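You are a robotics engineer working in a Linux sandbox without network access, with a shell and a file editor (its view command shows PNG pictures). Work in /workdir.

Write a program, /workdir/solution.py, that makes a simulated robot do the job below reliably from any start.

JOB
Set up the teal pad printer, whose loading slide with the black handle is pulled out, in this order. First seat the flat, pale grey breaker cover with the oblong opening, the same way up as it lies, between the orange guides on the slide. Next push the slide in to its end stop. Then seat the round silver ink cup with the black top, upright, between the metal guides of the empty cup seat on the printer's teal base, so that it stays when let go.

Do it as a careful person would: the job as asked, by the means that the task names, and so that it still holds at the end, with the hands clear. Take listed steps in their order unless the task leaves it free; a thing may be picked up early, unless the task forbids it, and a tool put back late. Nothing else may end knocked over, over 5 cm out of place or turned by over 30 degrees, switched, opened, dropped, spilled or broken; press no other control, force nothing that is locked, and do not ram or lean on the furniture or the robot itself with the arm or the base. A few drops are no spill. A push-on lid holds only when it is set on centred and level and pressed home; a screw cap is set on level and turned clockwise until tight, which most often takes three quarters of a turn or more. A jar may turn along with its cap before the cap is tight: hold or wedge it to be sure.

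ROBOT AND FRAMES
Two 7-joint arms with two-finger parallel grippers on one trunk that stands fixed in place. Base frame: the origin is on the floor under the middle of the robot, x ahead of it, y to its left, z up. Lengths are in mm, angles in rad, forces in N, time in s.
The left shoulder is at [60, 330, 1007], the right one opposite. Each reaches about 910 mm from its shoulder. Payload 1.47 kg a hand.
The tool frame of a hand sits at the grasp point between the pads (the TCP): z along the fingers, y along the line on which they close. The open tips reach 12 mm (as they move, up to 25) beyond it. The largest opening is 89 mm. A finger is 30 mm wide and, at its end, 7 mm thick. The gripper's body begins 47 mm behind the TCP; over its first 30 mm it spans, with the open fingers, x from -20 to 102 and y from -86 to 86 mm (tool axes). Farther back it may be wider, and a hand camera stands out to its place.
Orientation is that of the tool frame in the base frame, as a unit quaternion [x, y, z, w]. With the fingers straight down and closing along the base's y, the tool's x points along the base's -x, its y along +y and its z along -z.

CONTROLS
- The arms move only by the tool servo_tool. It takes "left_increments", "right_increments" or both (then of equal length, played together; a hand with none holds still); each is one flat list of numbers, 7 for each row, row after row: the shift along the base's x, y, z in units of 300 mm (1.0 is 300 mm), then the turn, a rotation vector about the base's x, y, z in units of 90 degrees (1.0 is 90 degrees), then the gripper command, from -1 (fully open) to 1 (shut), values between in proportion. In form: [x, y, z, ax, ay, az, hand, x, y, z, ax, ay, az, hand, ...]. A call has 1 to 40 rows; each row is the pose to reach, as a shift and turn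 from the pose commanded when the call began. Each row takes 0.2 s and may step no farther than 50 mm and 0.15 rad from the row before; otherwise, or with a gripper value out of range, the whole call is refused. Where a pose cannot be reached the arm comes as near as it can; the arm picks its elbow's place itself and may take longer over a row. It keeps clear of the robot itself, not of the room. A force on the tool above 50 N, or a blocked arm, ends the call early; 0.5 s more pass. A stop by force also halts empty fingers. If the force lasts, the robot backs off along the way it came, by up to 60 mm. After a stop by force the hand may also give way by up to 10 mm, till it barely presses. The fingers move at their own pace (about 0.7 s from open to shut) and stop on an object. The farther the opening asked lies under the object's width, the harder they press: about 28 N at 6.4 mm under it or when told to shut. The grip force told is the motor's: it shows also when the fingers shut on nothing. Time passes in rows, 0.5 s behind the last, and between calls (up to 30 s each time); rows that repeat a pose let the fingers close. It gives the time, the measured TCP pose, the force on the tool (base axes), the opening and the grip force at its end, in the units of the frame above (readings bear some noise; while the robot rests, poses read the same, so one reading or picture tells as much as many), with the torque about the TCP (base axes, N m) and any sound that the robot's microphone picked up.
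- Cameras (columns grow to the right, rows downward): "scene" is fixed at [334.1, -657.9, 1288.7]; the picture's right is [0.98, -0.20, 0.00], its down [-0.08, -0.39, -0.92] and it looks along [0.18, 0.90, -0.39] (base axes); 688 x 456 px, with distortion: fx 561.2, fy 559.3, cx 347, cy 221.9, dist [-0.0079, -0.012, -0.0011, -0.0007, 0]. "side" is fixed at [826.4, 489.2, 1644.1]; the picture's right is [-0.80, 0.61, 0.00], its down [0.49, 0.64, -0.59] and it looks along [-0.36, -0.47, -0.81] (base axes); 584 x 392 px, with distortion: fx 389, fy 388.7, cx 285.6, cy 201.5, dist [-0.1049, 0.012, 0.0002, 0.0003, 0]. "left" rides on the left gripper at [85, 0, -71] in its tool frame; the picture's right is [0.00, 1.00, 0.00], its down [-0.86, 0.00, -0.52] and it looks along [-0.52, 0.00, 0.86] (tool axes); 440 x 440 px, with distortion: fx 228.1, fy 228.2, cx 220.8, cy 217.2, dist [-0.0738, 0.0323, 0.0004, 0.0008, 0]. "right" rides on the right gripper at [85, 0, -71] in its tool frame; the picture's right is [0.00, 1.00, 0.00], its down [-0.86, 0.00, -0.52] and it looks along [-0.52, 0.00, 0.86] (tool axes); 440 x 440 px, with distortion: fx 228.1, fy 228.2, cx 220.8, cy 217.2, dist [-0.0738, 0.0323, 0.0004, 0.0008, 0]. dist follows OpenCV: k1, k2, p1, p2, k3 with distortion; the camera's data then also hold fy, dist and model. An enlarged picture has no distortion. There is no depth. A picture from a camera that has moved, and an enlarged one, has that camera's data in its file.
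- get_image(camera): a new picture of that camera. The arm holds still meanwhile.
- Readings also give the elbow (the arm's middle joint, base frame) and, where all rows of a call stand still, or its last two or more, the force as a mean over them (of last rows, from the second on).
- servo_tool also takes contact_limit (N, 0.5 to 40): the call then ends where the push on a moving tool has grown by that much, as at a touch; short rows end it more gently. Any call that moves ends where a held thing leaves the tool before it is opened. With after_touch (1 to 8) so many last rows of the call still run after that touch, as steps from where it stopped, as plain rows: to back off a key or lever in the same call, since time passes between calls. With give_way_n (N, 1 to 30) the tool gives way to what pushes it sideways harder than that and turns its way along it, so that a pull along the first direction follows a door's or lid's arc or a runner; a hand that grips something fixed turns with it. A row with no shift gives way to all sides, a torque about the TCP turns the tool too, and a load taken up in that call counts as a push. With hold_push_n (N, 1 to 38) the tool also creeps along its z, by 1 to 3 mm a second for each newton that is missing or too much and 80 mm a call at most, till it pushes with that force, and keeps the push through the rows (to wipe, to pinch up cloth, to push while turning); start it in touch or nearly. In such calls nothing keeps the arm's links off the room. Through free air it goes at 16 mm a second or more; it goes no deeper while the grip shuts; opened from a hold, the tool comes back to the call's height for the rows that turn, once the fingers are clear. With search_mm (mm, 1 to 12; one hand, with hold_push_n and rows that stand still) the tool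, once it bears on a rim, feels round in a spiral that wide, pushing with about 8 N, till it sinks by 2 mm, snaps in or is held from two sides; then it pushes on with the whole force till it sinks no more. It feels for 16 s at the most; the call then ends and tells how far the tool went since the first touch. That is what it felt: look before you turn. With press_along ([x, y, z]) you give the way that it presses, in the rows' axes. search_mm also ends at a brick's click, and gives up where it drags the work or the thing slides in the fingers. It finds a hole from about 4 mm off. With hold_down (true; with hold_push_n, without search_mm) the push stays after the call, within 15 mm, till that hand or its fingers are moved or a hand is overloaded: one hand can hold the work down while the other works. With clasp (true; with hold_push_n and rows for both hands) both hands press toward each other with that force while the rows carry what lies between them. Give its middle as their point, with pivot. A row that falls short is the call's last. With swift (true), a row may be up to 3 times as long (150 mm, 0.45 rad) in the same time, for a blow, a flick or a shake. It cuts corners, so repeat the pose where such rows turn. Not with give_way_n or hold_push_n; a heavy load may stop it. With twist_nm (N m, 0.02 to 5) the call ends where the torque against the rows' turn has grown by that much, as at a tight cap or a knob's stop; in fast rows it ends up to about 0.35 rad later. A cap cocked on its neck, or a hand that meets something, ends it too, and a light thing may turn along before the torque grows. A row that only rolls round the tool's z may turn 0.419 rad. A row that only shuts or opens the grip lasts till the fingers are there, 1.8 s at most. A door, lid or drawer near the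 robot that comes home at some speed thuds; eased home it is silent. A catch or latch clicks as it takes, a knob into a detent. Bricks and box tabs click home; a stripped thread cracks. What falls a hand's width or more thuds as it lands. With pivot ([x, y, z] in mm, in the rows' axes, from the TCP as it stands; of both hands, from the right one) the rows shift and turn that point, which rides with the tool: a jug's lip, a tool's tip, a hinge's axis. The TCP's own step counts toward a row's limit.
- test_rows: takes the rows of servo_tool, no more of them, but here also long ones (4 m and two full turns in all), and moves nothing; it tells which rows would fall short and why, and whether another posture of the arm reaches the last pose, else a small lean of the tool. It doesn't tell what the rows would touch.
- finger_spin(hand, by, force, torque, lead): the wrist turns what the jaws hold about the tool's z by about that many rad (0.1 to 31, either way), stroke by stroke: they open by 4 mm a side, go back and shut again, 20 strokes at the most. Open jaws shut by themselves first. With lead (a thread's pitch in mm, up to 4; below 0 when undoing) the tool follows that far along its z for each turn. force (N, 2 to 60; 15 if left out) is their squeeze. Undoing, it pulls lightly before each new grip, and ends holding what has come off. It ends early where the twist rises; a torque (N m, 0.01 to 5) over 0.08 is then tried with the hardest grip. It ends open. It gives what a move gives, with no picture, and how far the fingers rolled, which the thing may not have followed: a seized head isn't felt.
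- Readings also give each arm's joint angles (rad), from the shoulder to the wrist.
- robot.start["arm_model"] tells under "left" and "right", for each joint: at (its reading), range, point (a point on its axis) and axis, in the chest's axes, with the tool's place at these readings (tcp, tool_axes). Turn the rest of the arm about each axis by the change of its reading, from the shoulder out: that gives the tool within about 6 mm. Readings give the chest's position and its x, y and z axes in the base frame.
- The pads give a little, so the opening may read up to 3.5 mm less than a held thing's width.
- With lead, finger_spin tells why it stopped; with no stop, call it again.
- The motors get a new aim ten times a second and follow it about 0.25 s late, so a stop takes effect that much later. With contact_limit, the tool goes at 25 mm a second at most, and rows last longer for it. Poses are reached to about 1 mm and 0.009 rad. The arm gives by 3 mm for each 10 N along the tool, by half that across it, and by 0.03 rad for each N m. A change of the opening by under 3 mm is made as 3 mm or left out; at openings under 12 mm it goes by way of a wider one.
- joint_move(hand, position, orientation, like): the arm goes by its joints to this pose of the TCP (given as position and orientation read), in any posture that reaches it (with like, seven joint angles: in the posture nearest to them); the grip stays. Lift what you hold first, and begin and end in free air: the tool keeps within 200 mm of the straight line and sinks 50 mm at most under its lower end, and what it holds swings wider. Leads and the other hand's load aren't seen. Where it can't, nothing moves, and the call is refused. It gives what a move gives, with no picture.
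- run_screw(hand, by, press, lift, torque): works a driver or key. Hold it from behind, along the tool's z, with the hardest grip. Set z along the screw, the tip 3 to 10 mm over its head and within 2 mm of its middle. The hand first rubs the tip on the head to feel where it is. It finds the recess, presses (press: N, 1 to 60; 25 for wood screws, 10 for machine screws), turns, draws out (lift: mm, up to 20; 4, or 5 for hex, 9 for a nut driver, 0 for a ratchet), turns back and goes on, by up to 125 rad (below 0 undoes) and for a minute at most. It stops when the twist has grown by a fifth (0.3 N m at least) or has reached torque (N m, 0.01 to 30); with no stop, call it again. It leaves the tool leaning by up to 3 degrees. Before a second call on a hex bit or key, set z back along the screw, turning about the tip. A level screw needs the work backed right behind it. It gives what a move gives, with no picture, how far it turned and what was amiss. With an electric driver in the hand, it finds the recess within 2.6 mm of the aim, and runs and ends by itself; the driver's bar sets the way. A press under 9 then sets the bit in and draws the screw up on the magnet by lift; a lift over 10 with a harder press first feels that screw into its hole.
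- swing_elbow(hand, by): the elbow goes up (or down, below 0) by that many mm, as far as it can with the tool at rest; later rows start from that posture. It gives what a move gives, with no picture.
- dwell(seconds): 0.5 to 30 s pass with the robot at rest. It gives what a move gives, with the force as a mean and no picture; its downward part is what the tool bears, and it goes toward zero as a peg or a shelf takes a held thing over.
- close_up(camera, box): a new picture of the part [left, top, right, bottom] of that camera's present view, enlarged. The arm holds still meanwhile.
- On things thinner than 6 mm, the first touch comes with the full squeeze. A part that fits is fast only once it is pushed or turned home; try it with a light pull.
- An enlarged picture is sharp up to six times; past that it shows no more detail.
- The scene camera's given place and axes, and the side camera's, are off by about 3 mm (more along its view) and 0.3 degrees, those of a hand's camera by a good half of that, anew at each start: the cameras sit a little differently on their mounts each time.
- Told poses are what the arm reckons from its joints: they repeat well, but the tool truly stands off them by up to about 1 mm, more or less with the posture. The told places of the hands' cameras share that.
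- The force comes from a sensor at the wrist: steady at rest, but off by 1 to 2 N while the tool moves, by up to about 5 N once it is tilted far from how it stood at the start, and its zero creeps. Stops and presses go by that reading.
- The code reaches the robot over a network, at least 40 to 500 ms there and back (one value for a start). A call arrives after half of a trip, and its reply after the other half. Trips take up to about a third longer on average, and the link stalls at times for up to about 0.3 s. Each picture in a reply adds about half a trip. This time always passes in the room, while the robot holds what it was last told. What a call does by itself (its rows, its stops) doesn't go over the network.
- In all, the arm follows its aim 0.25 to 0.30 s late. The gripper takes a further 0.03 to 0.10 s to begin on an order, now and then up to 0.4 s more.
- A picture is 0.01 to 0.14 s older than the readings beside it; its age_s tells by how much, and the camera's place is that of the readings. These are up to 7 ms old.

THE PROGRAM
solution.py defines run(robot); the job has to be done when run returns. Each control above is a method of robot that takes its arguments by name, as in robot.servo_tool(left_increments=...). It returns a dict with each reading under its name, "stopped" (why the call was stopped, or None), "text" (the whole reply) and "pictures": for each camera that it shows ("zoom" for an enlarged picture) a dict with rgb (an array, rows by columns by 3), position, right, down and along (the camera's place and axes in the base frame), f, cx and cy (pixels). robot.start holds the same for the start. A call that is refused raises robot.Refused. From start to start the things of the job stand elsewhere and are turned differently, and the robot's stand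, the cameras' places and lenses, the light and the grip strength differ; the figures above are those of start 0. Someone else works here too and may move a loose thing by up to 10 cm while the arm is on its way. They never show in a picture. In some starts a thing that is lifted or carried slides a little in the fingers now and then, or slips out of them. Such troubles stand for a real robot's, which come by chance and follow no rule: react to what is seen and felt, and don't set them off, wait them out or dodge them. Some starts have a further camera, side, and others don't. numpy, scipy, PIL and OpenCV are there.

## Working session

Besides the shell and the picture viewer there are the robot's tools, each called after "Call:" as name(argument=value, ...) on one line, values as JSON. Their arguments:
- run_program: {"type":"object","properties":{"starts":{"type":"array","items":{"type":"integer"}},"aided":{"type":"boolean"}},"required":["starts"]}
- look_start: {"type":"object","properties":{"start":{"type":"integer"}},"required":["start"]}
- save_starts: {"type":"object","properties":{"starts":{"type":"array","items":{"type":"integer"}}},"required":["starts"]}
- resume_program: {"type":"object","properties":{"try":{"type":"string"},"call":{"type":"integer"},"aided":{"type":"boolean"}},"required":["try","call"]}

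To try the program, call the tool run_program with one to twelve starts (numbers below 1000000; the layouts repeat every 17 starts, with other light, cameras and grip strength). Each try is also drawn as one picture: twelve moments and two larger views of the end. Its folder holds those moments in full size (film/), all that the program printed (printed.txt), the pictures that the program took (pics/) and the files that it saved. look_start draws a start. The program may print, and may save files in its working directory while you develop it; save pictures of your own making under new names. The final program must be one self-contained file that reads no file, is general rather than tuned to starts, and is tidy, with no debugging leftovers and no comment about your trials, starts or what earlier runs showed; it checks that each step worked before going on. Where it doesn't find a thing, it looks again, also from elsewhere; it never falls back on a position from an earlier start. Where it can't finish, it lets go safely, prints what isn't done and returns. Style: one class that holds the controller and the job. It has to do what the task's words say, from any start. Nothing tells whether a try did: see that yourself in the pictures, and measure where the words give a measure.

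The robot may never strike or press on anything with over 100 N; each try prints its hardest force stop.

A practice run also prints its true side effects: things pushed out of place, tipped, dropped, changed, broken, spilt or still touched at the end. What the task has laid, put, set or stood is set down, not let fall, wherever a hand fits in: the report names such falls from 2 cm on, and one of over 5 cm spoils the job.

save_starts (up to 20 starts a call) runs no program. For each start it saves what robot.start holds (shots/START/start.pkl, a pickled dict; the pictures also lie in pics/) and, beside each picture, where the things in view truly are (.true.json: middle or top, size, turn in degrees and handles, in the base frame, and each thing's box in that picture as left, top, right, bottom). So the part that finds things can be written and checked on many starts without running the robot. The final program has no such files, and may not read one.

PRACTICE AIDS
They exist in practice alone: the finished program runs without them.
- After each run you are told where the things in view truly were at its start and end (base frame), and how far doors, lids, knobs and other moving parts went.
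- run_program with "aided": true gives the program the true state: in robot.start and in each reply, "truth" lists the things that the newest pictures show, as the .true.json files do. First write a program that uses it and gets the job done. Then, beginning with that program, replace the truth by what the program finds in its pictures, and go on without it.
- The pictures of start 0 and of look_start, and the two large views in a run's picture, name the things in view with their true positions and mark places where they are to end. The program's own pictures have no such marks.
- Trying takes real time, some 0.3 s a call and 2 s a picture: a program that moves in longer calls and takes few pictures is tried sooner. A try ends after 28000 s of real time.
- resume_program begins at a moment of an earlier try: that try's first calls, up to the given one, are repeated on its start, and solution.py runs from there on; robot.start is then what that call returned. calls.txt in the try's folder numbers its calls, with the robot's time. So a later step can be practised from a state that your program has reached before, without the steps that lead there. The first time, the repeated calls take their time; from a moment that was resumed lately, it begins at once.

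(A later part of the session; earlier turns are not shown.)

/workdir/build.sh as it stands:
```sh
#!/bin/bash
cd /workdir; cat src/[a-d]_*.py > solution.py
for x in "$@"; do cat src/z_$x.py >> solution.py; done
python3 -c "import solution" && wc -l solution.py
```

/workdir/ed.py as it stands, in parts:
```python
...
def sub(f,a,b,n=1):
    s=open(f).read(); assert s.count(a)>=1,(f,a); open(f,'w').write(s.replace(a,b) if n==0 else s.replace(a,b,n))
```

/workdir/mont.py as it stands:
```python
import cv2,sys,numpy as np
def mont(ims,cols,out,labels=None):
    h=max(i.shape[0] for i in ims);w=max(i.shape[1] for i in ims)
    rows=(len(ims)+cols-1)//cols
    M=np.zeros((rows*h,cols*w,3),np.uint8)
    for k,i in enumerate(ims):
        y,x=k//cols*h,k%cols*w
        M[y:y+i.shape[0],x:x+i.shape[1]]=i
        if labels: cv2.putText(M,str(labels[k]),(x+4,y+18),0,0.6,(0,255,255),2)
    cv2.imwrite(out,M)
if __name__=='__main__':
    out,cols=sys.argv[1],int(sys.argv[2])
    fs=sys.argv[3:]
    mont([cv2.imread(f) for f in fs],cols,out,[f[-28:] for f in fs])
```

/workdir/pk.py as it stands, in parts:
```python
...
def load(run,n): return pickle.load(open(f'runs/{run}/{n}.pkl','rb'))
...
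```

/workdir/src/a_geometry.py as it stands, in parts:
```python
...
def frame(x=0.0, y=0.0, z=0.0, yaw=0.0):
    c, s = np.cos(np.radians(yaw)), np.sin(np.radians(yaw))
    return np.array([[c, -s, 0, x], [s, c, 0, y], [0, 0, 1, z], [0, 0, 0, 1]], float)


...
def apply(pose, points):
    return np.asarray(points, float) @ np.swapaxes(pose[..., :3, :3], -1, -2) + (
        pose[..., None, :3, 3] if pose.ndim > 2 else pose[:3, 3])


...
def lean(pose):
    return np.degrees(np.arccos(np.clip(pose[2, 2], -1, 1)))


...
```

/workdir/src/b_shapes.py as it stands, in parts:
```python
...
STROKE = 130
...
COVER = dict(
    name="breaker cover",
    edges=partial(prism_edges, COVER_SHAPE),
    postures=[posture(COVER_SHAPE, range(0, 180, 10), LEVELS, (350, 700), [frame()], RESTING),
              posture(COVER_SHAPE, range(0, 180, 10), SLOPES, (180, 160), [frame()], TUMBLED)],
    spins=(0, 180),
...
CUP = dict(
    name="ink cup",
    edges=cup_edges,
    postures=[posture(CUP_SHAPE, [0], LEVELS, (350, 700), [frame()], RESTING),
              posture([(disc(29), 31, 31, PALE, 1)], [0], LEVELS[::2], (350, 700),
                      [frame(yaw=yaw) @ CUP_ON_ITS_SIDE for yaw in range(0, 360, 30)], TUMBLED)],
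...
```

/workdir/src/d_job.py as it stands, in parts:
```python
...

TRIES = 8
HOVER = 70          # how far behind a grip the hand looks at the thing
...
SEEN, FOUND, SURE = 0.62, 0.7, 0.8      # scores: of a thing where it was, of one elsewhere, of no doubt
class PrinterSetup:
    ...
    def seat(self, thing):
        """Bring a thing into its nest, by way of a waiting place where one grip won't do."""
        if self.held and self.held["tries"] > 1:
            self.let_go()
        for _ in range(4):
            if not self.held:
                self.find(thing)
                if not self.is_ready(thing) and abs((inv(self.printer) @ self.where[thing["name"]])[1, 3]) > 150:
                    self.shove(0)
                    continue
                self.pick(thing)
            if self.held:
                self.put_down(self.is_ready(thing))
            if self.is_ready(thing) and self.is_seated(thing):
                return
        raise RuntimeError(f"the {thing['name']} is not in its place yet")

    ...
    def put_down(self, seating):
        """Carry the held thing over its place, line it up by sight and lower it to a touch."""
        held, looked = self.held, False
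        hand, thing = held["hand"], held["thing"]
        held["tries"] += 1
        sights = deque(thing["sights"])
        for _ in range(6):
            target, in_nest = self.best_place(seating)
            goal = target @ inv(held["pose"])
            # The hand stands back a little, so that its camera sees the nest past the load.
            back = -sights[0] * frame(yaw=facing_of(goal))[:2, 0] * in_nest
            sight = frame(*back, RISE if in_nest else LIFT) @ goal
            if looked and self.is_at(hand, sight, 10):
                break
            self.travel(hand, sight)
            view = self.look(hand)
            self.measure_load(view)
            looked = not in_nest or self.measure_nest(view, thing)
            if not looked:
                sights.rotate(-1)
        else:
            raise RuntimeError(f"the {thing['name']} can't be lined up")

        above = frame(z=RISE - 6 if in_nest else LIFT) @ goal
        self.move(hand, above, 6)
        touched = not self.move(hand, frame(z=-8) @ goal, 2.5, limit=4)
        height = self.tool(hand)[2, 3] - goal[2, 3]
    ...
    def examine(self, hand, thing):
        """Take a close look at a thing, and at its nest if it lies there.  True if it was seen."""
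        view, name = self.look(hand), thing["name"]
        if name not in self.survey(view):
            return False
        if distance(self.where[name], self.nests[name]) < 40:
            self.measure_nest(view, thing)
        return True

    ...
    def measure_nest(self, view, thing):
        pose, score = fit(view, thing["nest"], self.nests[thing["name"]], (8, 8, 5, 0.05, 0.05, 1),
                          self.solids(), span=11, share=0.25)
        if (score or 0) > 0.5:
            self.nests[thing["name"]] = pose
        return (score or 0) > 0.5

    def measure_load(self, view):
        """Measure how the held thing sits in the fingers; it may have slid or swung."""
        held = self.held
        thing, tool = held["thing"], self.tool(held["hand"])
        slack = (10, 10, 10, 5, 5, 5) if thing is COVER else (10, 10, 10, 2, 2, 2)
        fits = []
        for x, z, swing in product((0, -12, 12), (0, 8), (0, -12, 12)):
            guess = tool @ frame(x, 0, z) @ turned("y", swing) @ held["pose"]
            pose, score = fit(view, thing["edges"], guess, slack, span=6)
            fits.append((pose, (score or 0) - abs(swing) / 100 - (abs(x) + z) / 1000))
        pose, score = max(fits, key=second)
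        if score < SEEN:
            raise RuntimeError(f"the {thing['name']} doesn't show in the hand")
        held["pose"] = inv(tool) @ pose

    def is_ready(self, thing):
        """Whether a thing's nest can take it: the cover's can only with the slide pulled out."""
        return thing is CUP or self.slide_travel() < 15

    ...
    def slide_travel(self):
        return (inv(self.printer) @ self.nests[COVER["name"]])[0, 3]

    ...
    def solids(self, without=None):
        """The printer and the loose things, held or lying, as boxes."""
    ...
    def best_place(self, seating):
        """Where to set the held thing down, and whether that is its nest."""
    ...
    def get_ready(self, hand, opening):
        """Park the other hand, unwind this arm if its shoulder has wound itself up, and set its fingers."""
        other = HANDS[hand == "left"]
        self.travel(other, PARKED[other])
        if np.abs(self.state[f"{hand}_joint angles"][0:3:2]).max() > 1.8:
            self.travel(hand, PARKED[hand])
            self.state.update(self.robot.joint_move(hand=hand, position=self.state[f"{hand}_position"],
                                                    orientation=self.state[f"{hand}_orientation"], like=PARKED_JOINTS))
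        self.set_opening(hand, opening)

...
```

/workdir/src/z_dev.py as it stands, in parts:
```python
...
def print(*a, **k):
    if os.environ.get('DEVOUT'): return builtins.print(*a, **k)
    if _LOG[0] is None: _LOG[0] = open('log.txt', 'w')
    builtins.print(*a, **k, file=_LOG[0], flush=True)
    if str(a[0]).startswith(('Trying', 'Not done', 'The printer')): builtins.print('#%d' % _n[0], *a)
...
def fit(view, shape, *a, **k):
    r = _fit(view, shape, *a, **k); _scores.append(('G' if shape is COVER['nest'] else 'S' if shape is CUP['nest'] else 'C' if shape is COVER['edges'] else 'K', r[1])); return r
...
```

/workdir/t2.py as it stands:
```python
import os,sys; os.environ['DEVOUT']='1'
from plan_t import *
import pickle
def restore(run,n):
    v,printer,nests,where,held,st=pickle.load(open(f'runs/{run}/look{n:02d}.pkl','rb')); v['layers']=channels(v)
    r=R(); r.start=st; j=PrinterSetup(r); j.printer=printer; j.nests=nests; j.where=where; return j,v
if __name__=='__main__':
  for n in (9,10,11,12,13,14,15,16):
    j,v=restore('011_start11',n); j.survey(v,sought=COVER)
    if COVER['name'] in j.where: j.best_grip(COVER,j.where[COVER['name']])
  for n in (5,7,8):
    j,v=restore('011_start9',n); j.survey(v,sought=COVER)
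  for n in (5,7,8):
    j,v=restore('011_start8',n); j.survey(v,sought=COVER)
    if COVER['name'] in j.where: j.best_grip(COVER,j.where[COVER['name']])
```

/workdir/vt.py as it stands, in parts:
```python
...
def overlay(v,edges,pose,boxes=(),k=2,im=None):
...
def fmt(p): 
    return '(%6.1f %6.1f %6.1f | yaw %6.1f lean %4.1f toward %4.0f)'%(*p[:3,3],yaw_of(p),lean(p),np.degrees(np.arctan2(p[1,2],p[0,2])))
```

View /workdir/v/a.png

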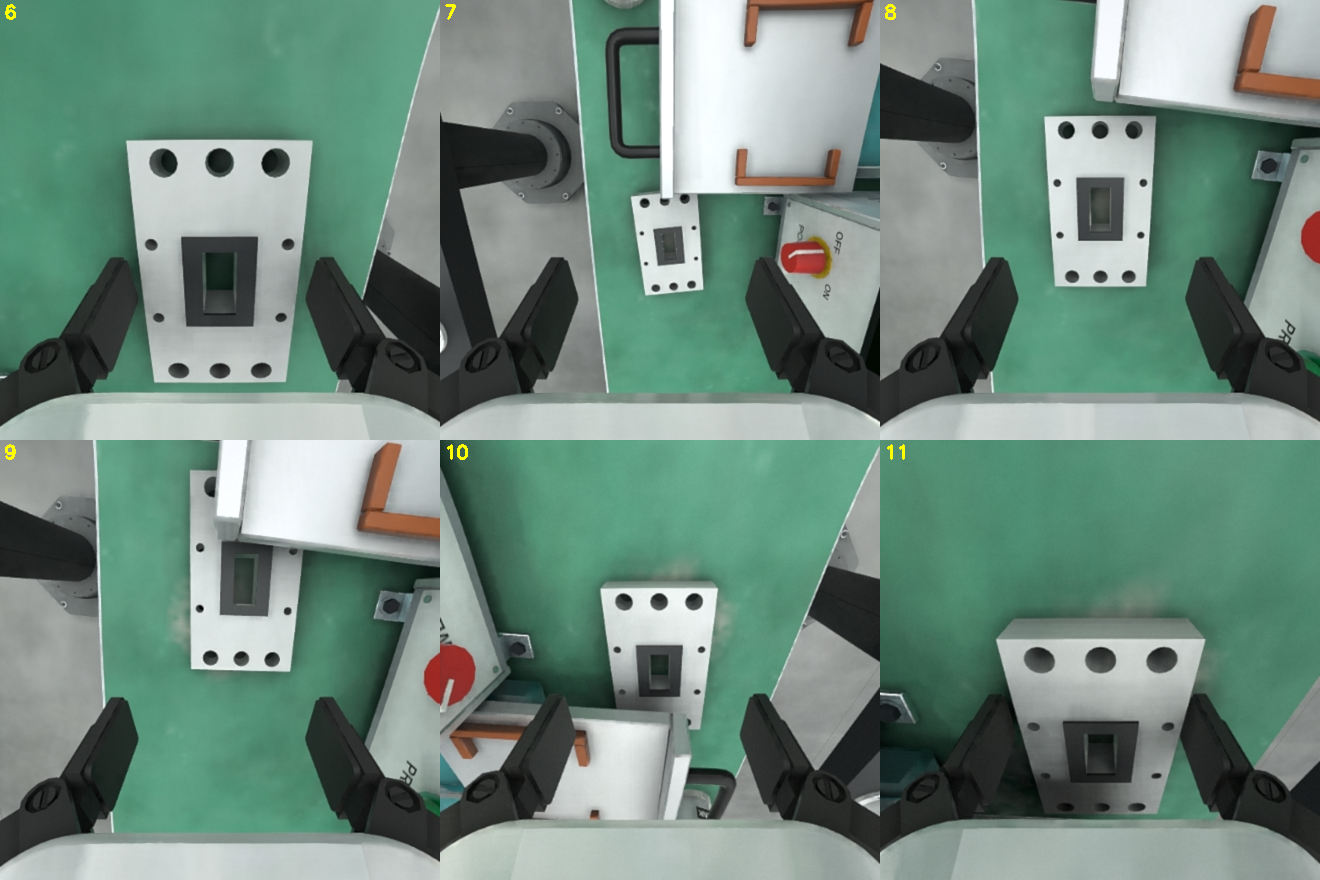

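```bash
cd /workdir && cat > t8.py <<'EOF'
import os,sys; os.environ['DEVOUT']='1'
from t2 import *
run=sys.argv[1]
for n in map(int,sys.argv[2:]):
        j,v=restore(run,n)
        j.leans={k:lean(p) for k,p in j.where.items()}
        out=[]
        nest=j.nests[COVER['name']]
        for d in (0,-16,16,32):
            p,s=fit(v,COVER['nest'],nest@frame(d),(8,8,5,.05,.05,1),j.solids(),span=11,share=.25)
            out.append('%4.0f:%s'%((inv(nest)@p)[0,3],'--' if s is None else '%2d'%(100*s)))
        print(run,n,' '.join(out))
EOF
python3 t8.py 019_start39 2 3 7 8 9 10; ls runs/019_start39; cat runs/019_start39/printed.txt | tail -20
```

```text
019_start39 2    1:91  -16:45   22:47   23:48
019_start39 3   -0:89  -16:46   22:49   23:49
019_start39 7    0:39  -16:28   21:65   22:68
019_start39 8   -0: 0  -16:22   24:64   25:67
019_start39 9   -0: 0  -16:23   24:64   26:67
019_start39 10   -0: 0  -17: 3   25:41   25:40
calls.txt
film
film.png
log.txt
look01.pkl
look02.pkl
look03.pkl
look04.pkl
look05.pkl
look06.pkl
look07.pkl
look08.pkl
look09.pkl
look10.pkl
look11.pkl
look12.pkl
look13.pkl
look14.pkl
look15.pkl
look16.pkl
look17.pkl
look18.pkl
look19.pkl
look20.pkl
look21.pkl
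look22.pkl
look23.pkl
look24.pkl
look25.pkl
look26.pkl
look27.pkl
look28.pkl
look29.pkl
look30.pkl
look31.pkl
look32.pkl
look33.pkl
look34.pkl
look35.pkl
look36.pkl
pics
printed.txt
solution.py
#23 Trying to seat the breaker cover: practice drop of breaker cover
#29 Trying to seat the breaker cover: a finger touched something on its way round the breaker cover
#56 Trying to seat the breaker cover: the breaker cover stopped 14 mm over its place
#63 Trying to seat the breaker cover: the breaker cover stopped 18 mm over its place
#89 Trying to seat the breaker cover: the breaker cover stopped 11 mm over its place
#96 Trying to seat the breaker cover: the breaker cover stopped 11 mm over its place
#124 Trying to seat the breaker cover: the breaker cover stopped 8 mm over its place
#131 Trying to seat the breaker cover: the breaker cover stopped 7 mm over its place
#145 Not done: seat the breaker cover; push the slide in; seat the ink cup
```

```bash
cd /workdir && sed -n '/DROP ink/,$p' runs/019_start34/log.txt | cut -c1-215 | head -70
```

```text
DROP ink cup [ 52. 206.  18.]
  #64 163.9s l n5 ( 693.3  250.3  934.3 | f  14.9 t 30.2) err 0.2 0.005  w88.7 F [0.7, 1.5, -1.0] J [0.4, 0.3, -0.3, 1.9, -0.3, 0.4, 0.7] e1268  
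  #65 165.9s l n6 ( 692.9  250.0 1004.1 | f  14.9 t 30.2) err 0.5 0.000  w88.7 F [0.6, 1.7, -0.9] J [0.4, 0.2, -0.3, 1.8, -0.3, 0.6, 0.6] e1279  
Trying to seat the ink cup: practice drop of ink cup
  #66 look 15 left
survey [('ink cup', '( 700.5  242.4  854.2 |  -13.8 lean 94.9 to 173)', 94.9)] unknown: []  K[7 | 97 67 65 65 55 51] 1.4s
grip 243 left (   6.0    0.0   38.0 | f   0.0 t 30.0) ( 662.4  246.9  856.9 | f  -6.7 t 64.9) 5.5s
  #67 174.7s l n3 ( 692.9  250.1 1003.8 | f  14.9 t 30.2) err 0.3 0.000  w81.6 F [0.7, 1.7, -1.2] J [0.4, 0.2, -0.3, 1.8, -0.3, 0.6, 0.6] e1279  
route left [('( 599.5  254.6  886.6 | f  -6.7 t 64.9)', 34)] 0.1s
  #68 178.0s l n10 ( 598.7  253.6  886.9 | f  -6.3 t 65.1) err 1.3 0.009  w81.6 F [0.8, 0.4, -1.7] J [-0.1, 0.1, 0.3, 2.4, -3.1, 0.5, 3.1] e1291  
  #69 look 16 left
survey [('ink cup', '( 700.0  242.8  854.5 |  -14.2 lean 94.6 to 173)', 94.6)] unknown: []  K[92] 0.0s
grip 222 left (   6.0    0.0   38.0 | f   0.0 t 30.0) ( 661.9  247.3  857.4 | f  -6.7 t 64.6) 4.5s
  #70 184.1s l n2 ( 599.9  253.8  887.4 | f  -6.4 t 64.4) err 1.3 0.005  w81.6 F [1.0, 0.3, -1.7] J [-0.1, 0.1, 0.3, 2.4, -3.1, 0.5, 3.1] e1291  
  #71 185.5s l n19 ( 606.4  253.5  883.7 | f  -6.2 t 64.4) err 61.8 0.008 4 w81.6 F [0.6, 0.4, -1.8] J [-0.1, 0.2, 0.3, 2.4, -3.1, 0.5, 3.1] e1288  
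Trying to seat the ink cup: the left arm fell short
grip 232 left (   6.0    0.0   38.0 | f   0.0 t 30.0) ( 661.9  247.3  857.4 | f  -6.7 t 64.6) 5.9s
route left [('( 599.2  254.9  887.4 | f  -6.7 t 64.6)', 34)] 0.1s
  #72 193.3s l n2 ( 599.7  253.9  888.2 | f  -6.4 t 64.4) err 1.4 0.005  w81.6 F [1.2, 0.6, -2.1] J [-0.1, 0.1, 0.3, 2.4, -3.1, 0.5, 3.1] e1290  
  #73 look 17 left
survey [('ink cup', '( 700.0  242.7  854.5 |  -14.6 lean 94.6 to 173)', 94.6)] unknown: []  K[90] 0.0s
grip 229 left (   6.0    0.0   38.0 | f   0.0 t 30.0) ( 661.9  247.4  857.5 | f  -6.9 t 64.6) 5.3s
  #74 201.0s l n2 ( 599.3  252.8  888.1 | f  -6.4 t 64.6) err 2.6 0.013  w81.6 F [0.9, 0.5, -1.6] J [-0.1, 0.1, 0.3, 2.4, -3.1, 0.5, 3.1] e1290  
  #75 205.6s l n19 ( 661.6  248.0  857.0 | f  -6.8 t 64.4) err 0.9 0.004 4 w81.6 F [0.9, -0.2, -1.5] J [-0.3, 0.4, 0.5, 2.2, -3.0, 0.5, 2.9] e1258  
  #76 look 18 left
survey [('ink cup', '( 702.5  242.7  853.4 |  -10.8 lean 97.6 to 174)', 97.6)] unknown: []  K[75 23 0 - 20 0 21 8 22] 0.3s
  #77 207.7s l n3 ( 661.2  247.4  857.3 | f  -6.8 t 64.4) err 0.8 0.002  w59.7 F [1.2, 0.2, -1.2] J [-0.3, 0.4, 0.5, 2.2, -3.0, 0.5, 2.9] e1258  
  #78 210.7s l n11 ( 661.4  247.8  894.0 | f  -6.9 t 64.9) err 0.5 0.007 10 w59.7 F [1.1, 0.5, -3.7] J [-0.7, 0.4, 0.8, 2.2, -2.9, 0.4, 2.7] e1263  
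place ( 530.6  235.1  821.4 | -120.4) False 4.8s
route left [('( 534.3  243.4  873.8 | f  59.7 t 33.2)', 4)] 0.5s
  #79 224.6s l n39 ( 605.7  245.9  885.3 | f  22.2 t 21.9) err 0.2 0.003 7 w59.7 F [0.3, 1.2, -2.9] J [-0.6, 0.3, 0.8, 2.1, -0.7, 0.6, 1.1] e1279  
  #80 233.2s l n39 ( 551.5  244.1  876.0 | f  51.3 t 20.9) err 1.2 0.001 7 w59.2 F [-0.2, -1.8, -1.4] J [-0.7, 0.5, 0.8, 1.9, -0.0, 1.1, 1.0] e1250  
  #81 236.4s l n12 ( 533.5  243.2  874.3 | f  59.7 t 33.1) err 1.0 0.004 7 w59.2 F [-0.1, -3.1, -1.1] J [-0.8, 0.5, 0.9, 1.9, 0.1, 1.2, 1.0] e1244  
  #82 look 19 left
Trying to seat the ink cup: the ink cup doesn't show in the hand
place ( 530.6  235.1  821.4 | -120.4) False 1.5s
  #83 look 20 left
Trying to seat the ink cup: the ink cup doesn't show in the hand
place ( 530.6  235.1  821.4 | -120.4) False 1.4s
  #84 look 21 left
  #85 242.5s l n39 ( 534.0  243.1  869.8 | f  59.7 t 33.1) err 107.3 0.000 4 w59.2 F [0.0, -3.1, -1.0] J [-0.8, 0.5, 0.9, 1.9, 0.1, 1.2, 1.0] e1242 stopped in row 4 (left hand): the force on the tool changed by as m
  #86 244.1s l n3 ( 534.0  243.1  869.9 | f  59.6 t 33.0) err 0.1 0.003  w69.5 F [0.0, -3.0, 0.5] J [-0.8, 0.5, 0.9, 1.9, 0.1, 1.2, 1.0] e1242  
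  #87 247.3s l n12 ( 550.3  272.9  921.8 | f  59.6 t 33.0) err 0.6 0.000  w69.5 F [-0.2, -2.8, 1.0] J [-0.8, 0.5, 0.8, 1.7, 0.1, 1.3, 1.0] e1247  
grip 18 left (   0.0    0.0   38.0 | f  -0.0 t 30.0) ( 530.2  234.8  867.4 | f  44.6 t 30.1) 2.9s
  #88 251.8s l n3 ( 550.3  272.7  921.7 | f  59.6 t 33.1) err 0.2 0.003  w81.6 F [-0.4, -3.1, 1.2] J [-0.8, 0.5, 0.8, 1.7, 0.1, 1.3, 1.0] e1247  
route left [('( 505.4  210.1  928.0 | f  44.6 t 30.1)', 29)] 0.1s
  #89 255.2s l n13 ( 504.9  209.9  927.9 | f  44.8 t 29.9) err 0.5 0.005  w81.6 F [0.0, 1.4, -1.6] J [-0.7, -0.2, 1.1, 2.4, -0.5, 0.7, 1.6] e1299  
  #90 look 22 left
survey [('ink cup', '( 527.6  232.1  821.0 | -120.5)', 0.3)] unknown: []  K[17 | 100 48 47 46 45 45] 0.0s
grip 11 left (   0.0    0.0   38.0 | f  -0.0 t 30.0) ( 527.6  232.1  859.0 | f  44.5 t 30.0) 3.1s
  #91 259.9s l n2 ( 502.7  207.0  919.9 | f  44.3 t 30.1) err 0.6 0.008  w81.6 F [0.5, 1.7, -1.2] J [-0.7, -0.2, 1.1, 2.4, -0.5, 0.7, 1.6] e1300  
  #92 264.5s l n19 ( 527.6  232.6  858.7 | f  44.3 t 29.9) err 0.6 0.005 4 w81.6 F [0.3, 1.7, -1.2] J [-0.7, 0.2, 1.1, 2.3, -1.0, 0.8, 1.9] e1289  
  #93 look 23 left
survey [('ink cup', '( 527.2  232.2  820.7 | -120.5)', 0.2)] unknown: []  K[100] 0.0s
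  #94 266.6s l n3 ( 528.0  232.1  859.0 | f  44.6 t 29.9) err 0.7 0.006  w59.7 F [1.0, 1.9, -1.6] J [-0.7, 0.2, 1.1, 2.3, -1.0, 0.8, 1.9] e1289  
  #95 268.4s l n5 ( 527.1  232.8  870.6 | f  44.6 t 29.9) err 1.2 0.000 10 w59.7 F [-0.2, 1.8, -3.4] J [-0.7, 0.1, 1.1, 2.3, -1.0, 0.8, 1.9] e1293  
place ( 780.7  249.6  871.4 | -150.4) True 1.4s
route left [('( 733.2  250.0  949.5 | f  14.4 t 29.9)', 20), ('( 781.2  249.7  933.5 | f  14.4 t 29.9)', 24)] 0.4s
  #96 273.6s l n13 ( 733.7  250.5  949.2 | f  14.5 t 29.8) err 0.8 0.005  w59.7 F [0.7, 1.1, -3.0] J [-0.6, 0.7, 1.0, 1.6, -1.1, 0.8, 1.1] e1220  
  #97 275.1s l n4 ( 781.6  248.8  933.9 | f  13.9 t 30.0) err 1.1 0.008  w59.7 F [0.4, 1.1, -3.5] J [-0.5, 0.8, 0.9, 1.4, -1.1, 0.9, 1.0] e1181  
  #98 look 24 left
load ( 780.1  250.4  896.1 | -150.8 lean 0.6 to -10) in tool [-19.9  -1.9  32.2]  K[91 | 92 91 88 88 84 84]
nest True ( 780.0  250.9  871.4 |   -0.4)  S[89]
place ( 780.0  250.9  871.4 | -150.4) True 1.5s
  #99 278.6s l n3 ( 781.4  249.7  927.1 | f  14.5 t 30.4) err 0.4 0.004  w59.7 F [0.2, 1.2, -3.0] J [-0.5, 0.8, 0.9, 1.4, -1.2, 0.9, 1.0] e1181  
  #100 281.4s l n12 ( 781.4  249.4  909.3 | f  14.5 t 31.0) err 8.1 0.007 4 w59.7 F [0.8, 1.3, -2.7] J [-0.5, 0.8, 0.9, 1.5, -1.2, 0.8, 1.1] e1178 stopped in row 10 (left hand): the force on the tool changed by as m
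  #101 283.0s l n3 ( 781.3  249.4  909.2 | f  14.5 t 31.0) err 0.1 0.000  w70.0 F [0.6, 1.3, -1.2] J [-0.5, 0.8, 0.9, 1.5, -1.2, 0.8, 1.1] e1178  
  #102 286.2s l n12 ( 750.2  241.5  962.8 | f  14.5 t 31.0) err 0.5 0.000  w70.0 F [0.7, 1.6, -1.2] J [-0.5, 0.7, 1.0, 1.6, -1.1, 0.9, 1.0] e1215  
  #103 look 25 left
survey [('ink cup', '( 781.4  250.1  870.9 | -150.3)', 0.4)] unknown: []  K[85] 0.0s
```

```bash
cd /workdir && sed -n '/DROP ink/,$p' runs/019_start48/log.txt | cut -c1-200 | head -40
```

```text
DROP ink cup [ 43. 205.  17.]
  #62 151.8s l n5 ( 681.0  302.9  934.0 | f   0.4 t 30.0) err 0.2 0.000  w88.8 F [0.2, 0.0, 0.3] J [0.7, 0.3, -0.6, 2.0, 0.4, 0.4, -0.2] e1273  
  #63 153.7s l n6 ( 681.5  303.5 1004.3 | f   0.4 t 30.0) err 0.8 0.000  w88.8 F [0.2, 0.2, 0.3] J [0.7, 0.2, -0.7, 1.9, 0.2, 0.5, -0.1] e1285  
Trying to seat the ink cup: practice drop of ink cup
  #64 look 15 left
survey [('ink cup', '( 689.1  305.8  855.0 |    5.6 lean 95.0 to -172)', 95.0)] unknown: []  K[23 | 91 91 58 55 54 52] 1.4s
grip 213 left (   6.0    0.0   38.0 | f   0.0 t 30.0) ( 651.1  300.6  857.7 | f   7.9 t 65.0) 6.1s
  #65 162.9s l n3 ( 681.4  303.6 1004.1 | f   0.4 t 30.0) err 0.2 0.000  w81.6 F [0.2, 0.3, 0.3] J [0.7, 0.2, -0.7, 1.9, 0.2, 0.5, -0.1] e1285  
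route left [('( 588.3  291.9  887.3 | f   7.9 t 65.0)', 36)] 0.1s
  #66 165.2s l n8 ( 588.8  291.6  887.6 | f   7.8 t 65.0) err 0.7 0.005  w81.6 F [0.2, 0.3, 0.1] J [1.0, 0.6, -0.8, 2.6, 0.2, -0.9, 0.4] e1235  
  #67 look 16 left
survey [('ink cup', '( 689.0  305.4  854.8 |    5.5 lean 94.8 to -172)', 94.8)] unknown: []  K[91] 0.0s
grip 206 left (   6.0    0.0   38.0 | f   0.0 t 30.0) ( 650.9  300.1  857.5 | f   8.0 t 64.8) 4.8s
  #68 171.3s l n2 ( 587.7  291.2  887.7 | f   7.9 t 65.0) err 0.7 0.005  w81.6 F [0.2, 0.3, 0.2] J [1.0, 0.6, -0.8, 2.6, 0.2, -0.9, 0.4] e1236  
  #69 175.8s l n19 ( 651.1  300.3  856.9 | f   7.7 t 64.9) err 0.7 0.005 4 w81.6 F [0.3, 0.2, 0.3] J [0.8, 0.8, -0.7, 2.4, 0.1, -0.9, 0.5] e1194  
  #70 look 17 left
survey [('ink cup', '( 691.2  305.6  853.8 |    6.9 lean 97.6 to -171)', 97.6)] unknown: []  K[71 24 8 11 18 19 6 29 9] 0.3s
  #71 177.9s l n3 ( 651.0  299.9  857.7 | f   8.2 t 65.0) err 0.9 0.010  w59.6 F [0.9, -1.3, 2.8] J [0.8, 0.8, -0.7, 2.4, 0.1, -0.9, 0.5] e1194  
  #72 180.8s l n11 ( 651.1  300.6  893.6 | f   8.2 t 64.9) err 1.3 0.004 10 w59.6 F [0.1, 0.2, -1.7] J [0.9, 0.6, -0.8, 2.4, 0.1, -0.8, 0.5] e1220  
place ( 527.2  285.8  821.2 | -164.8) False 4.8s
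route left [('( 535.2  288.7  872.8 | f  15.1 t 32.8)', 11)] 0.2s
  #73 189.9s l n17 ( 534.8  288.7  873.1 | f  15.3 t 32.9) err 0.5 0.005  w59.2 F [0.0, -0.2, -1.8] J [0.4, 0.7, -0.6, 1.5, 0.4, 1.7, 0.0] e1213  
  #74 look 18 left
Trying to seat the ink cup: the ink cup doesn't show in the hand
place ( 527.2  285.8  821.2 | -164.8) False 1.4s
  #75 look 19 left
Trying to seat the ink cup: the ink cup doesn't show in the hand
place ( 527.2  285.8  821.2 | -164.8) False 1.5s
  #76 look 20 left
  #77 195.7s l n39 ( 534.5  288.7  863.6 | f  15.3 t 32.9) err 102.3 0.000 4 w59.2 F [0.0, -0.1, -1.7] J [0.4, 0.7, -0.6, 1.5, 0.4, 1.7, 0.0] e1211 stopped in row 5 (left hand): the force on the tool 
  #78 197.2s l n3 ( 534.6  288.7  863.7 | f  15.3 t 32.9) err 0.1 0.000  w69.6 F [0.0, -0.2, 0.3] J [0.4, 0.7, -0.6, 1.5, 0.4, 1.7, 0.0] e1211  
  #79 200.3s l n12 ( 567.8  298.1  915.3 | f  15.3 t 32.9) err 1.0 0.002  w69.6 F [-0.1, -0.2, 0.0] J [0.3, 0.7, -0.5, 1.2, 0.4, 1.8, 0.1] e1194  
grip 18 left (   0.0    0.0   38.0 | f  -0.0 t 30.0) ( 526.5  285.8  862.0 | f  30.4 t 29.9) 2.8s
  #80 204.6s l n3 ( 567.7  298.2  915.3 | f  15.3 t 32.9) err 0.1 0.002  w81.6 F [-0.1, -0.3, 0.2] J [0.3, 0.7, -0.5, 1.2, 0.4, 1.8, 0.1] e1194  
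route left [('( 496.5  268.1  922.7 | f  30.4 t 29.9)', 28)] 0.1s
  #81 207.9s l n13 ( 496.6  267.5  922.4 | f  30.3 t 29.9) err 0.7 0.005  w81.6 F [0.2, -0.4, 0.1] J [0.7, -0.2, -0.4, 2.5, -0.9, 0.6, 1.4] e1303  
  #82 look 21 left
survey [('ink cup', '( 523.0  285.9  822.0 | -164.6)', 0.3)] unknown: []  K[53 | 100 55 53 53 52 52] 0.0s
grip 11 left (   0.0    0.0   38.0 | f  -0.0 t 30.0) ( 523.0  285.9  860.0 | f  30.4 t 30.0) 3.3s
  #83 212.5s l n2 ( 492.7  269.2  921.6 | f  30.2 t 30.3) err 1.5 0.008  w81.6 F [0.1, 0.1, 0.4] J [0.7, -0.3, -0.4, 2.6, -0.9, 0.6, 1.5] e1302  
```

```bash
cd /workdir && cat > t9.py <<'EOF'
import os,sys; os.environ['DEVOUT']='1'
import vt
from t2 import *
import cv2
from mont import mont
ims=[]
for run,n in (('019_start34',19),('019_start48',18),('019_start36',47),('019_start34',18)):
    j,v=restore(run,n)
    held=pickle.load(open(f'runs/{run}/look{n:02d}.pkl','rb'))[4]
    if held:
        tool=j.tool(held['hand']); g=tool@held['pose']
        p,s=fit(v,CUP['edges'],g,(10,10,10,2,2,2),span=6)
        eye=apply(inv(g),v['position'])
        print(run,vt.fmt(g),vt.fmt(p),s,'rise',(eye[2]-48)/norm(eye[:2]))
        ims.append(vt.overlay(v,CUP['edges'],g,k=1.5)); ims.append(vt.overlay(v,CUP['edges'],p,k=1.5))
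mont(ims,3,'v/a.png')
EOF
python3 t9.py
```

```text
019_start34 ( 529.7  235.1  833.9 | yaw -120.4 lean  0.2 toward  -67) ( 533.9  242.8  836.6 | yaw -120.4 lean  0.7 toward  100) 0.1780821917808219 rise 0.04561099904746127
019_start48 ( 526.7  285.8  833.5 | yaw -164.6 lean  0.1 toward    8) ( 521.8  286.8  830.1 | yaw -164.6 lean  0.1 toward -146) 0.5373134328358209 rise 0.046772630898859344
019_start36 ( 530.3  183.8  831.0 | yaw   74.4 lean  0.1 toward -142) ( 528.7  182.9  830.1 | yaw   74.4 lean  0.8 toward   68) 0.6571428571428571 rise 0.05224528544843908
```

View /workdir/v/a.png

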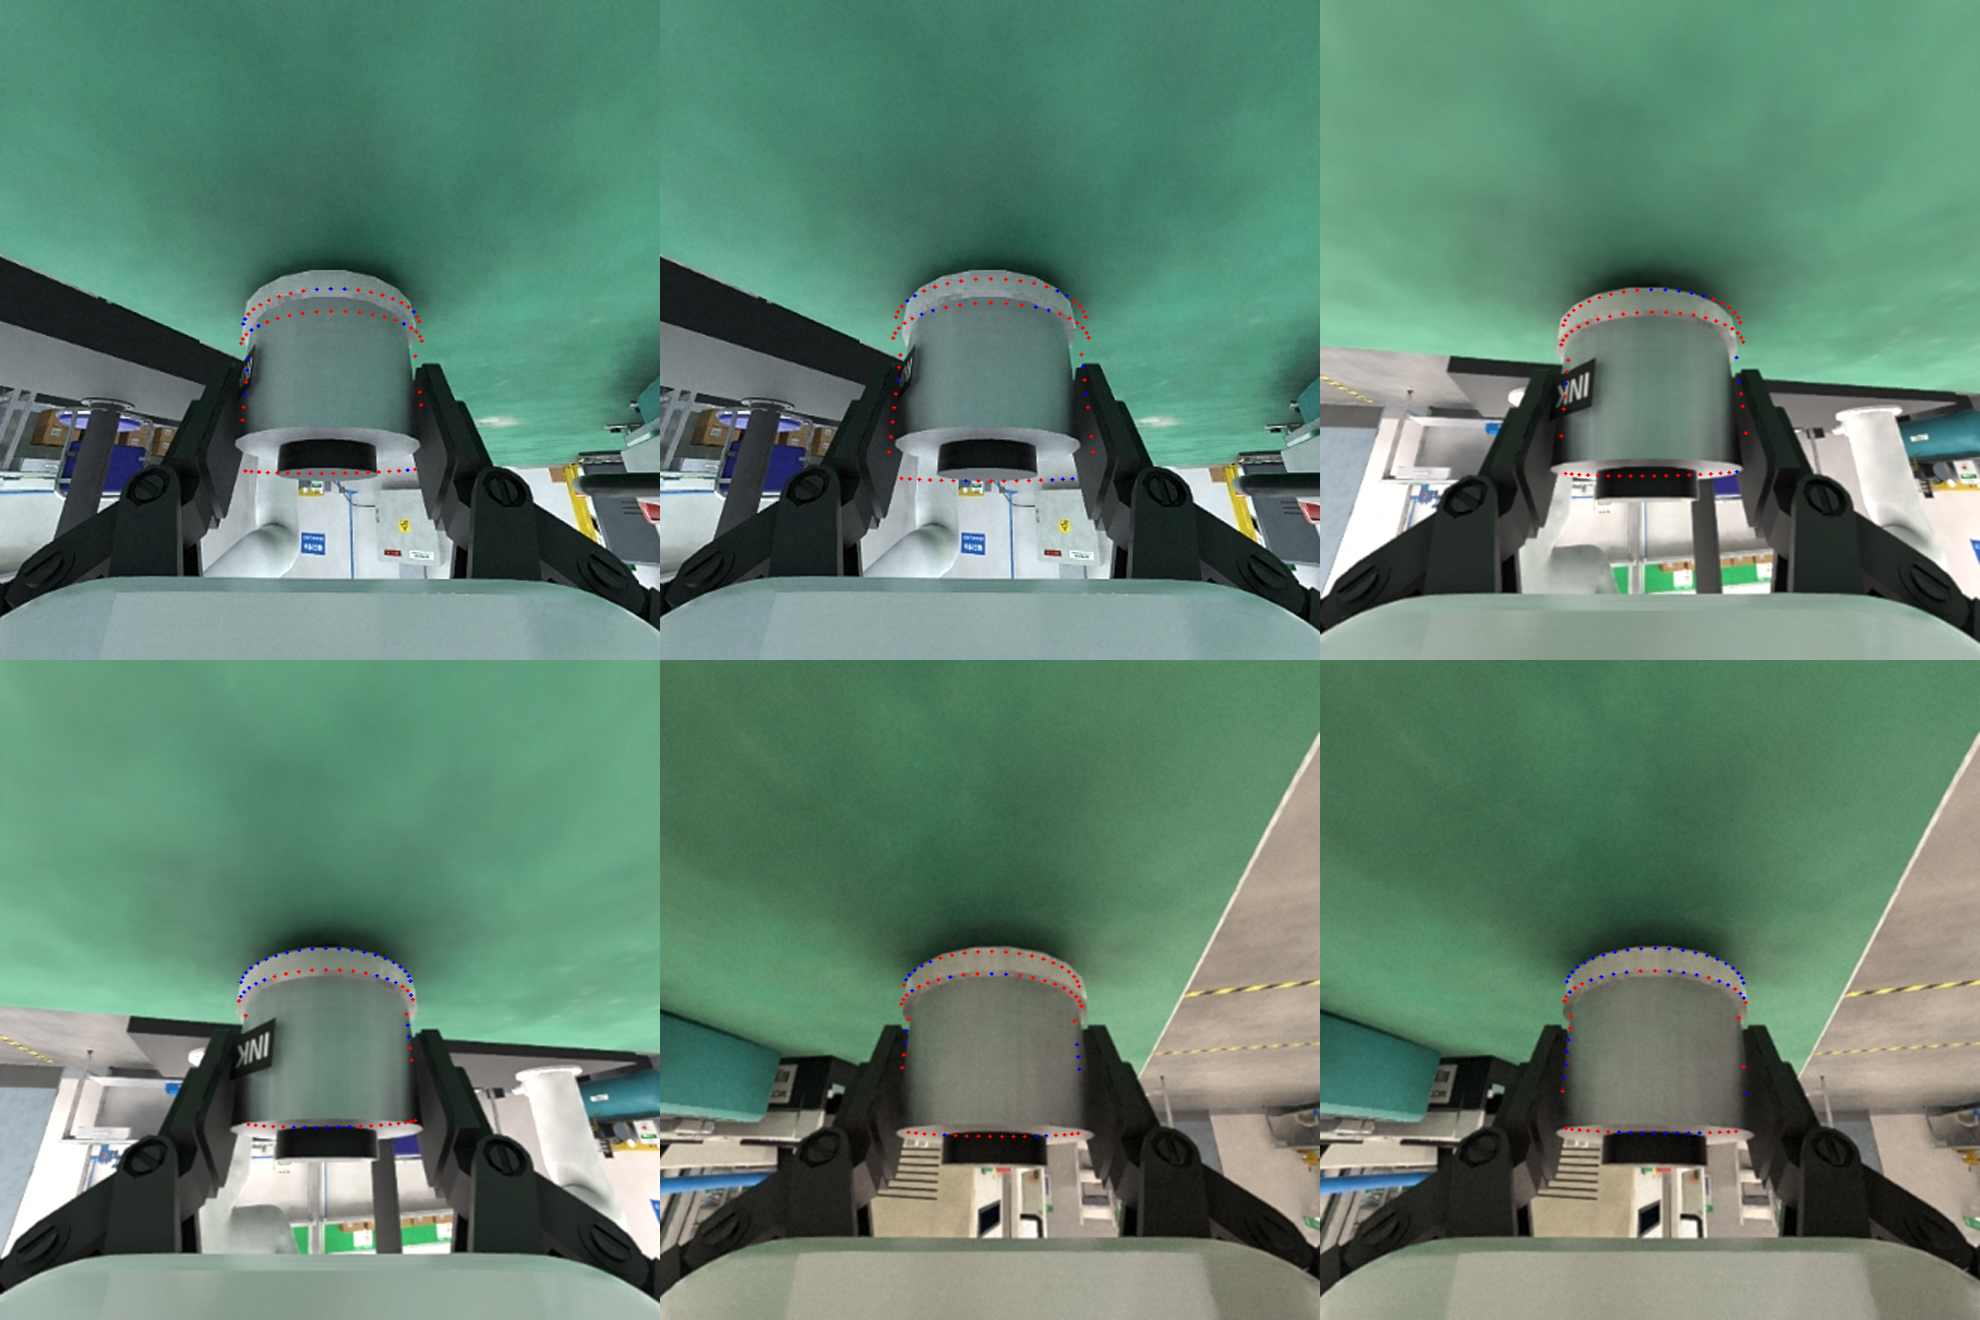

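```bash
cd /workdir && cat ed.py && python3 - <<'EOF'
from ed import *
sub(D,'TRIES = 8','TRIES = 12')
sub(D,'''        pose, score = fit(view, thing["nest"], self.nests[thing["name"]], (8, 8, 5, 0.05, 0.05, 1),
                          self.solids(), span=11, share=0.25)
        if (score or 0) > 0.5:
            self.nests[thing["name"]] = pose
        return (score or 0) > 0.5
''','''        """Measure a thing's nest, if it shows.  The cover's rides on the slide, which a nudge may have moved."""
        nest, fits = self.nests[thing["name"]], []
        for shift in [0, *(np.arange(0, STROKE + 15, 15) - self.slide_travel() if thing is COVER else ())]:
            pose, score = fit(view, thing["nest"], nest @ frame(shift), (8, 8, 5, 0.05, 0.05, 1),
                              self.solids(), span=11, share=0.25)
            fits.append((pose, (score or 0) - 0.08 * bool(shift)))
        pose, score = max(fits, key=second)
        if score > 0.5:
            self.nests[thing["name"]] = pose
        return score > 0.5
''')
sub(D,'''        """Take a close look at a thing, and at its nest if it lies there.  True if it was seen."""''','''        """Take a close look at a thing, and at its nest if that is near.  True if the thing was seen."""''')
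sub(D,'self.nests[name]) < 40:','self.nests[name]) < 200:')
sub(D,'''        """Measure how the held thing sits in the fingers; it may have slid or swung."""''','''        """Measure how the held thing sits in the fingers, where it may have slid or swung.  True if it shows."""''')
sub(D,'''        if score < SEEN:
            raise RuntimeError(f"the {thing['name']} doesn't show in the hand")
        held["pose"] = inv(tool) @ pose
''','''        if score > SEEN:
            held["pose"] = inv(tool) @ pose
        return score > SEEN
''')
sub(D,'''            self.measure_load(view)
            looked = not in_nest or self.measure_nest(view, thing)
''','''            load_shows = self.measure_load(view)
            looked = not in_nest or self.measure_nest(view, thing) and load_shows
''')
sub(D,'target, in_nest = self.best_place(seating)','target, in_nest = self.best_place(seating and self.is_ready(thing))')
sub(D,'self.put_down(self.is_ready(thing))','self.put_down(seating=True)')
sub(D,'''        """Park the other hand, unwind this arm if its shoulder has wound itself up, and set its fingers."""''','''        """Park the other hand, unwind this arm if it is wound up or its wrist flipped, and set its fingers."""''')
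sub(D,'''        if np.abs(self.state[f"{hand}_joint angles"][0:3:2]).max() > 1.8:
''','''        joints = self.state[f"{hand}_joint angles"]
        if np.abs(joints[0:5:2]).max() > 1.8 or joints[5] < 0:
''')
EOF
python3 - <<'EOF'
import glob,re
for f in sorted(glob.glob('runs/01[029]_*/log.txt')):
    J=[eval(m) for m in re.findall(r'J (\[[^\]]*\])',open(f).read())]
    print(f.split('/')[1], 'maxJ5',max(abs(j[4]) for j in J),'minJ6',min(j[5] for j in J), open(f).read().count('joint_move'), end=' | ')
EOF
```

```text
B='src/b_shapes.py'; C='src/c_vision.py'; D='src/d_job.py'; A='src/a_geometry.py'
def sub(f,a,b,n=1):
    s=open(f).read(); assert s.count(a)>=1,(f,a); open(f,'w').write(s.replace(a,b) if n==0 else s.replace(a,b,n))
010_start2 maxJ5 1.0 minJ6 0.4 0 | 010_start3 maxJ5 1.0 minJ6 0.0 0 | 010_start4 maxJ5 0.8 minJ6 0.0 0 | 010_start5 maxJ5 1.0 minJ6 0.1 0 | 010_start6 maxJ5 0.9 minJ6 -0.0 0 | 010_start7 maxJ5 0.9 minJ6 0.0 0 | 012_start11 maxJ5 1.0 minJ6 0.4 0 | 012_start12 maxJ5 1.0 minJ6 0.2 0 | 012_start13 maxJ5 0.9 minJ6 0.1 1 | 012_start14 maxJ5 0.8 minJ6 0.1 1 | 012_start15 maxJ5 1.0 minJ6 0.2 1 | 012_start16 maxJ5 0.9 minJ6 0.4 0 | 012_start7 maxJ5 1.1 minJ6 0.2 0 | 012_start8 maxJ5 0.9 minJ6 0.1 0 | 019_start34 maxJ5 3.1 minJ6 0.1 0 | 019_start36 maxJ5 2.7 minJ6 -1.6 0 | 019_start39 maxJ5 0.8 minJ6 0.4 0 | 019_start43 maxJ5 1.4 minJ6 -0.4 0 | 019_start45 maxJ5 2.6 minJ6 0.3 1 | 019_start48 maxJ5 1.0 minJ6 -0.9 0 | 
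```

```bash
cd /workdir && python3 - <<'EOF'
from ed import *
sub(D,'joints[5] < 0:','joints[5] < -0.3:')
EOF
./build.sh dev drop
```

```text
1168 solution.py
```

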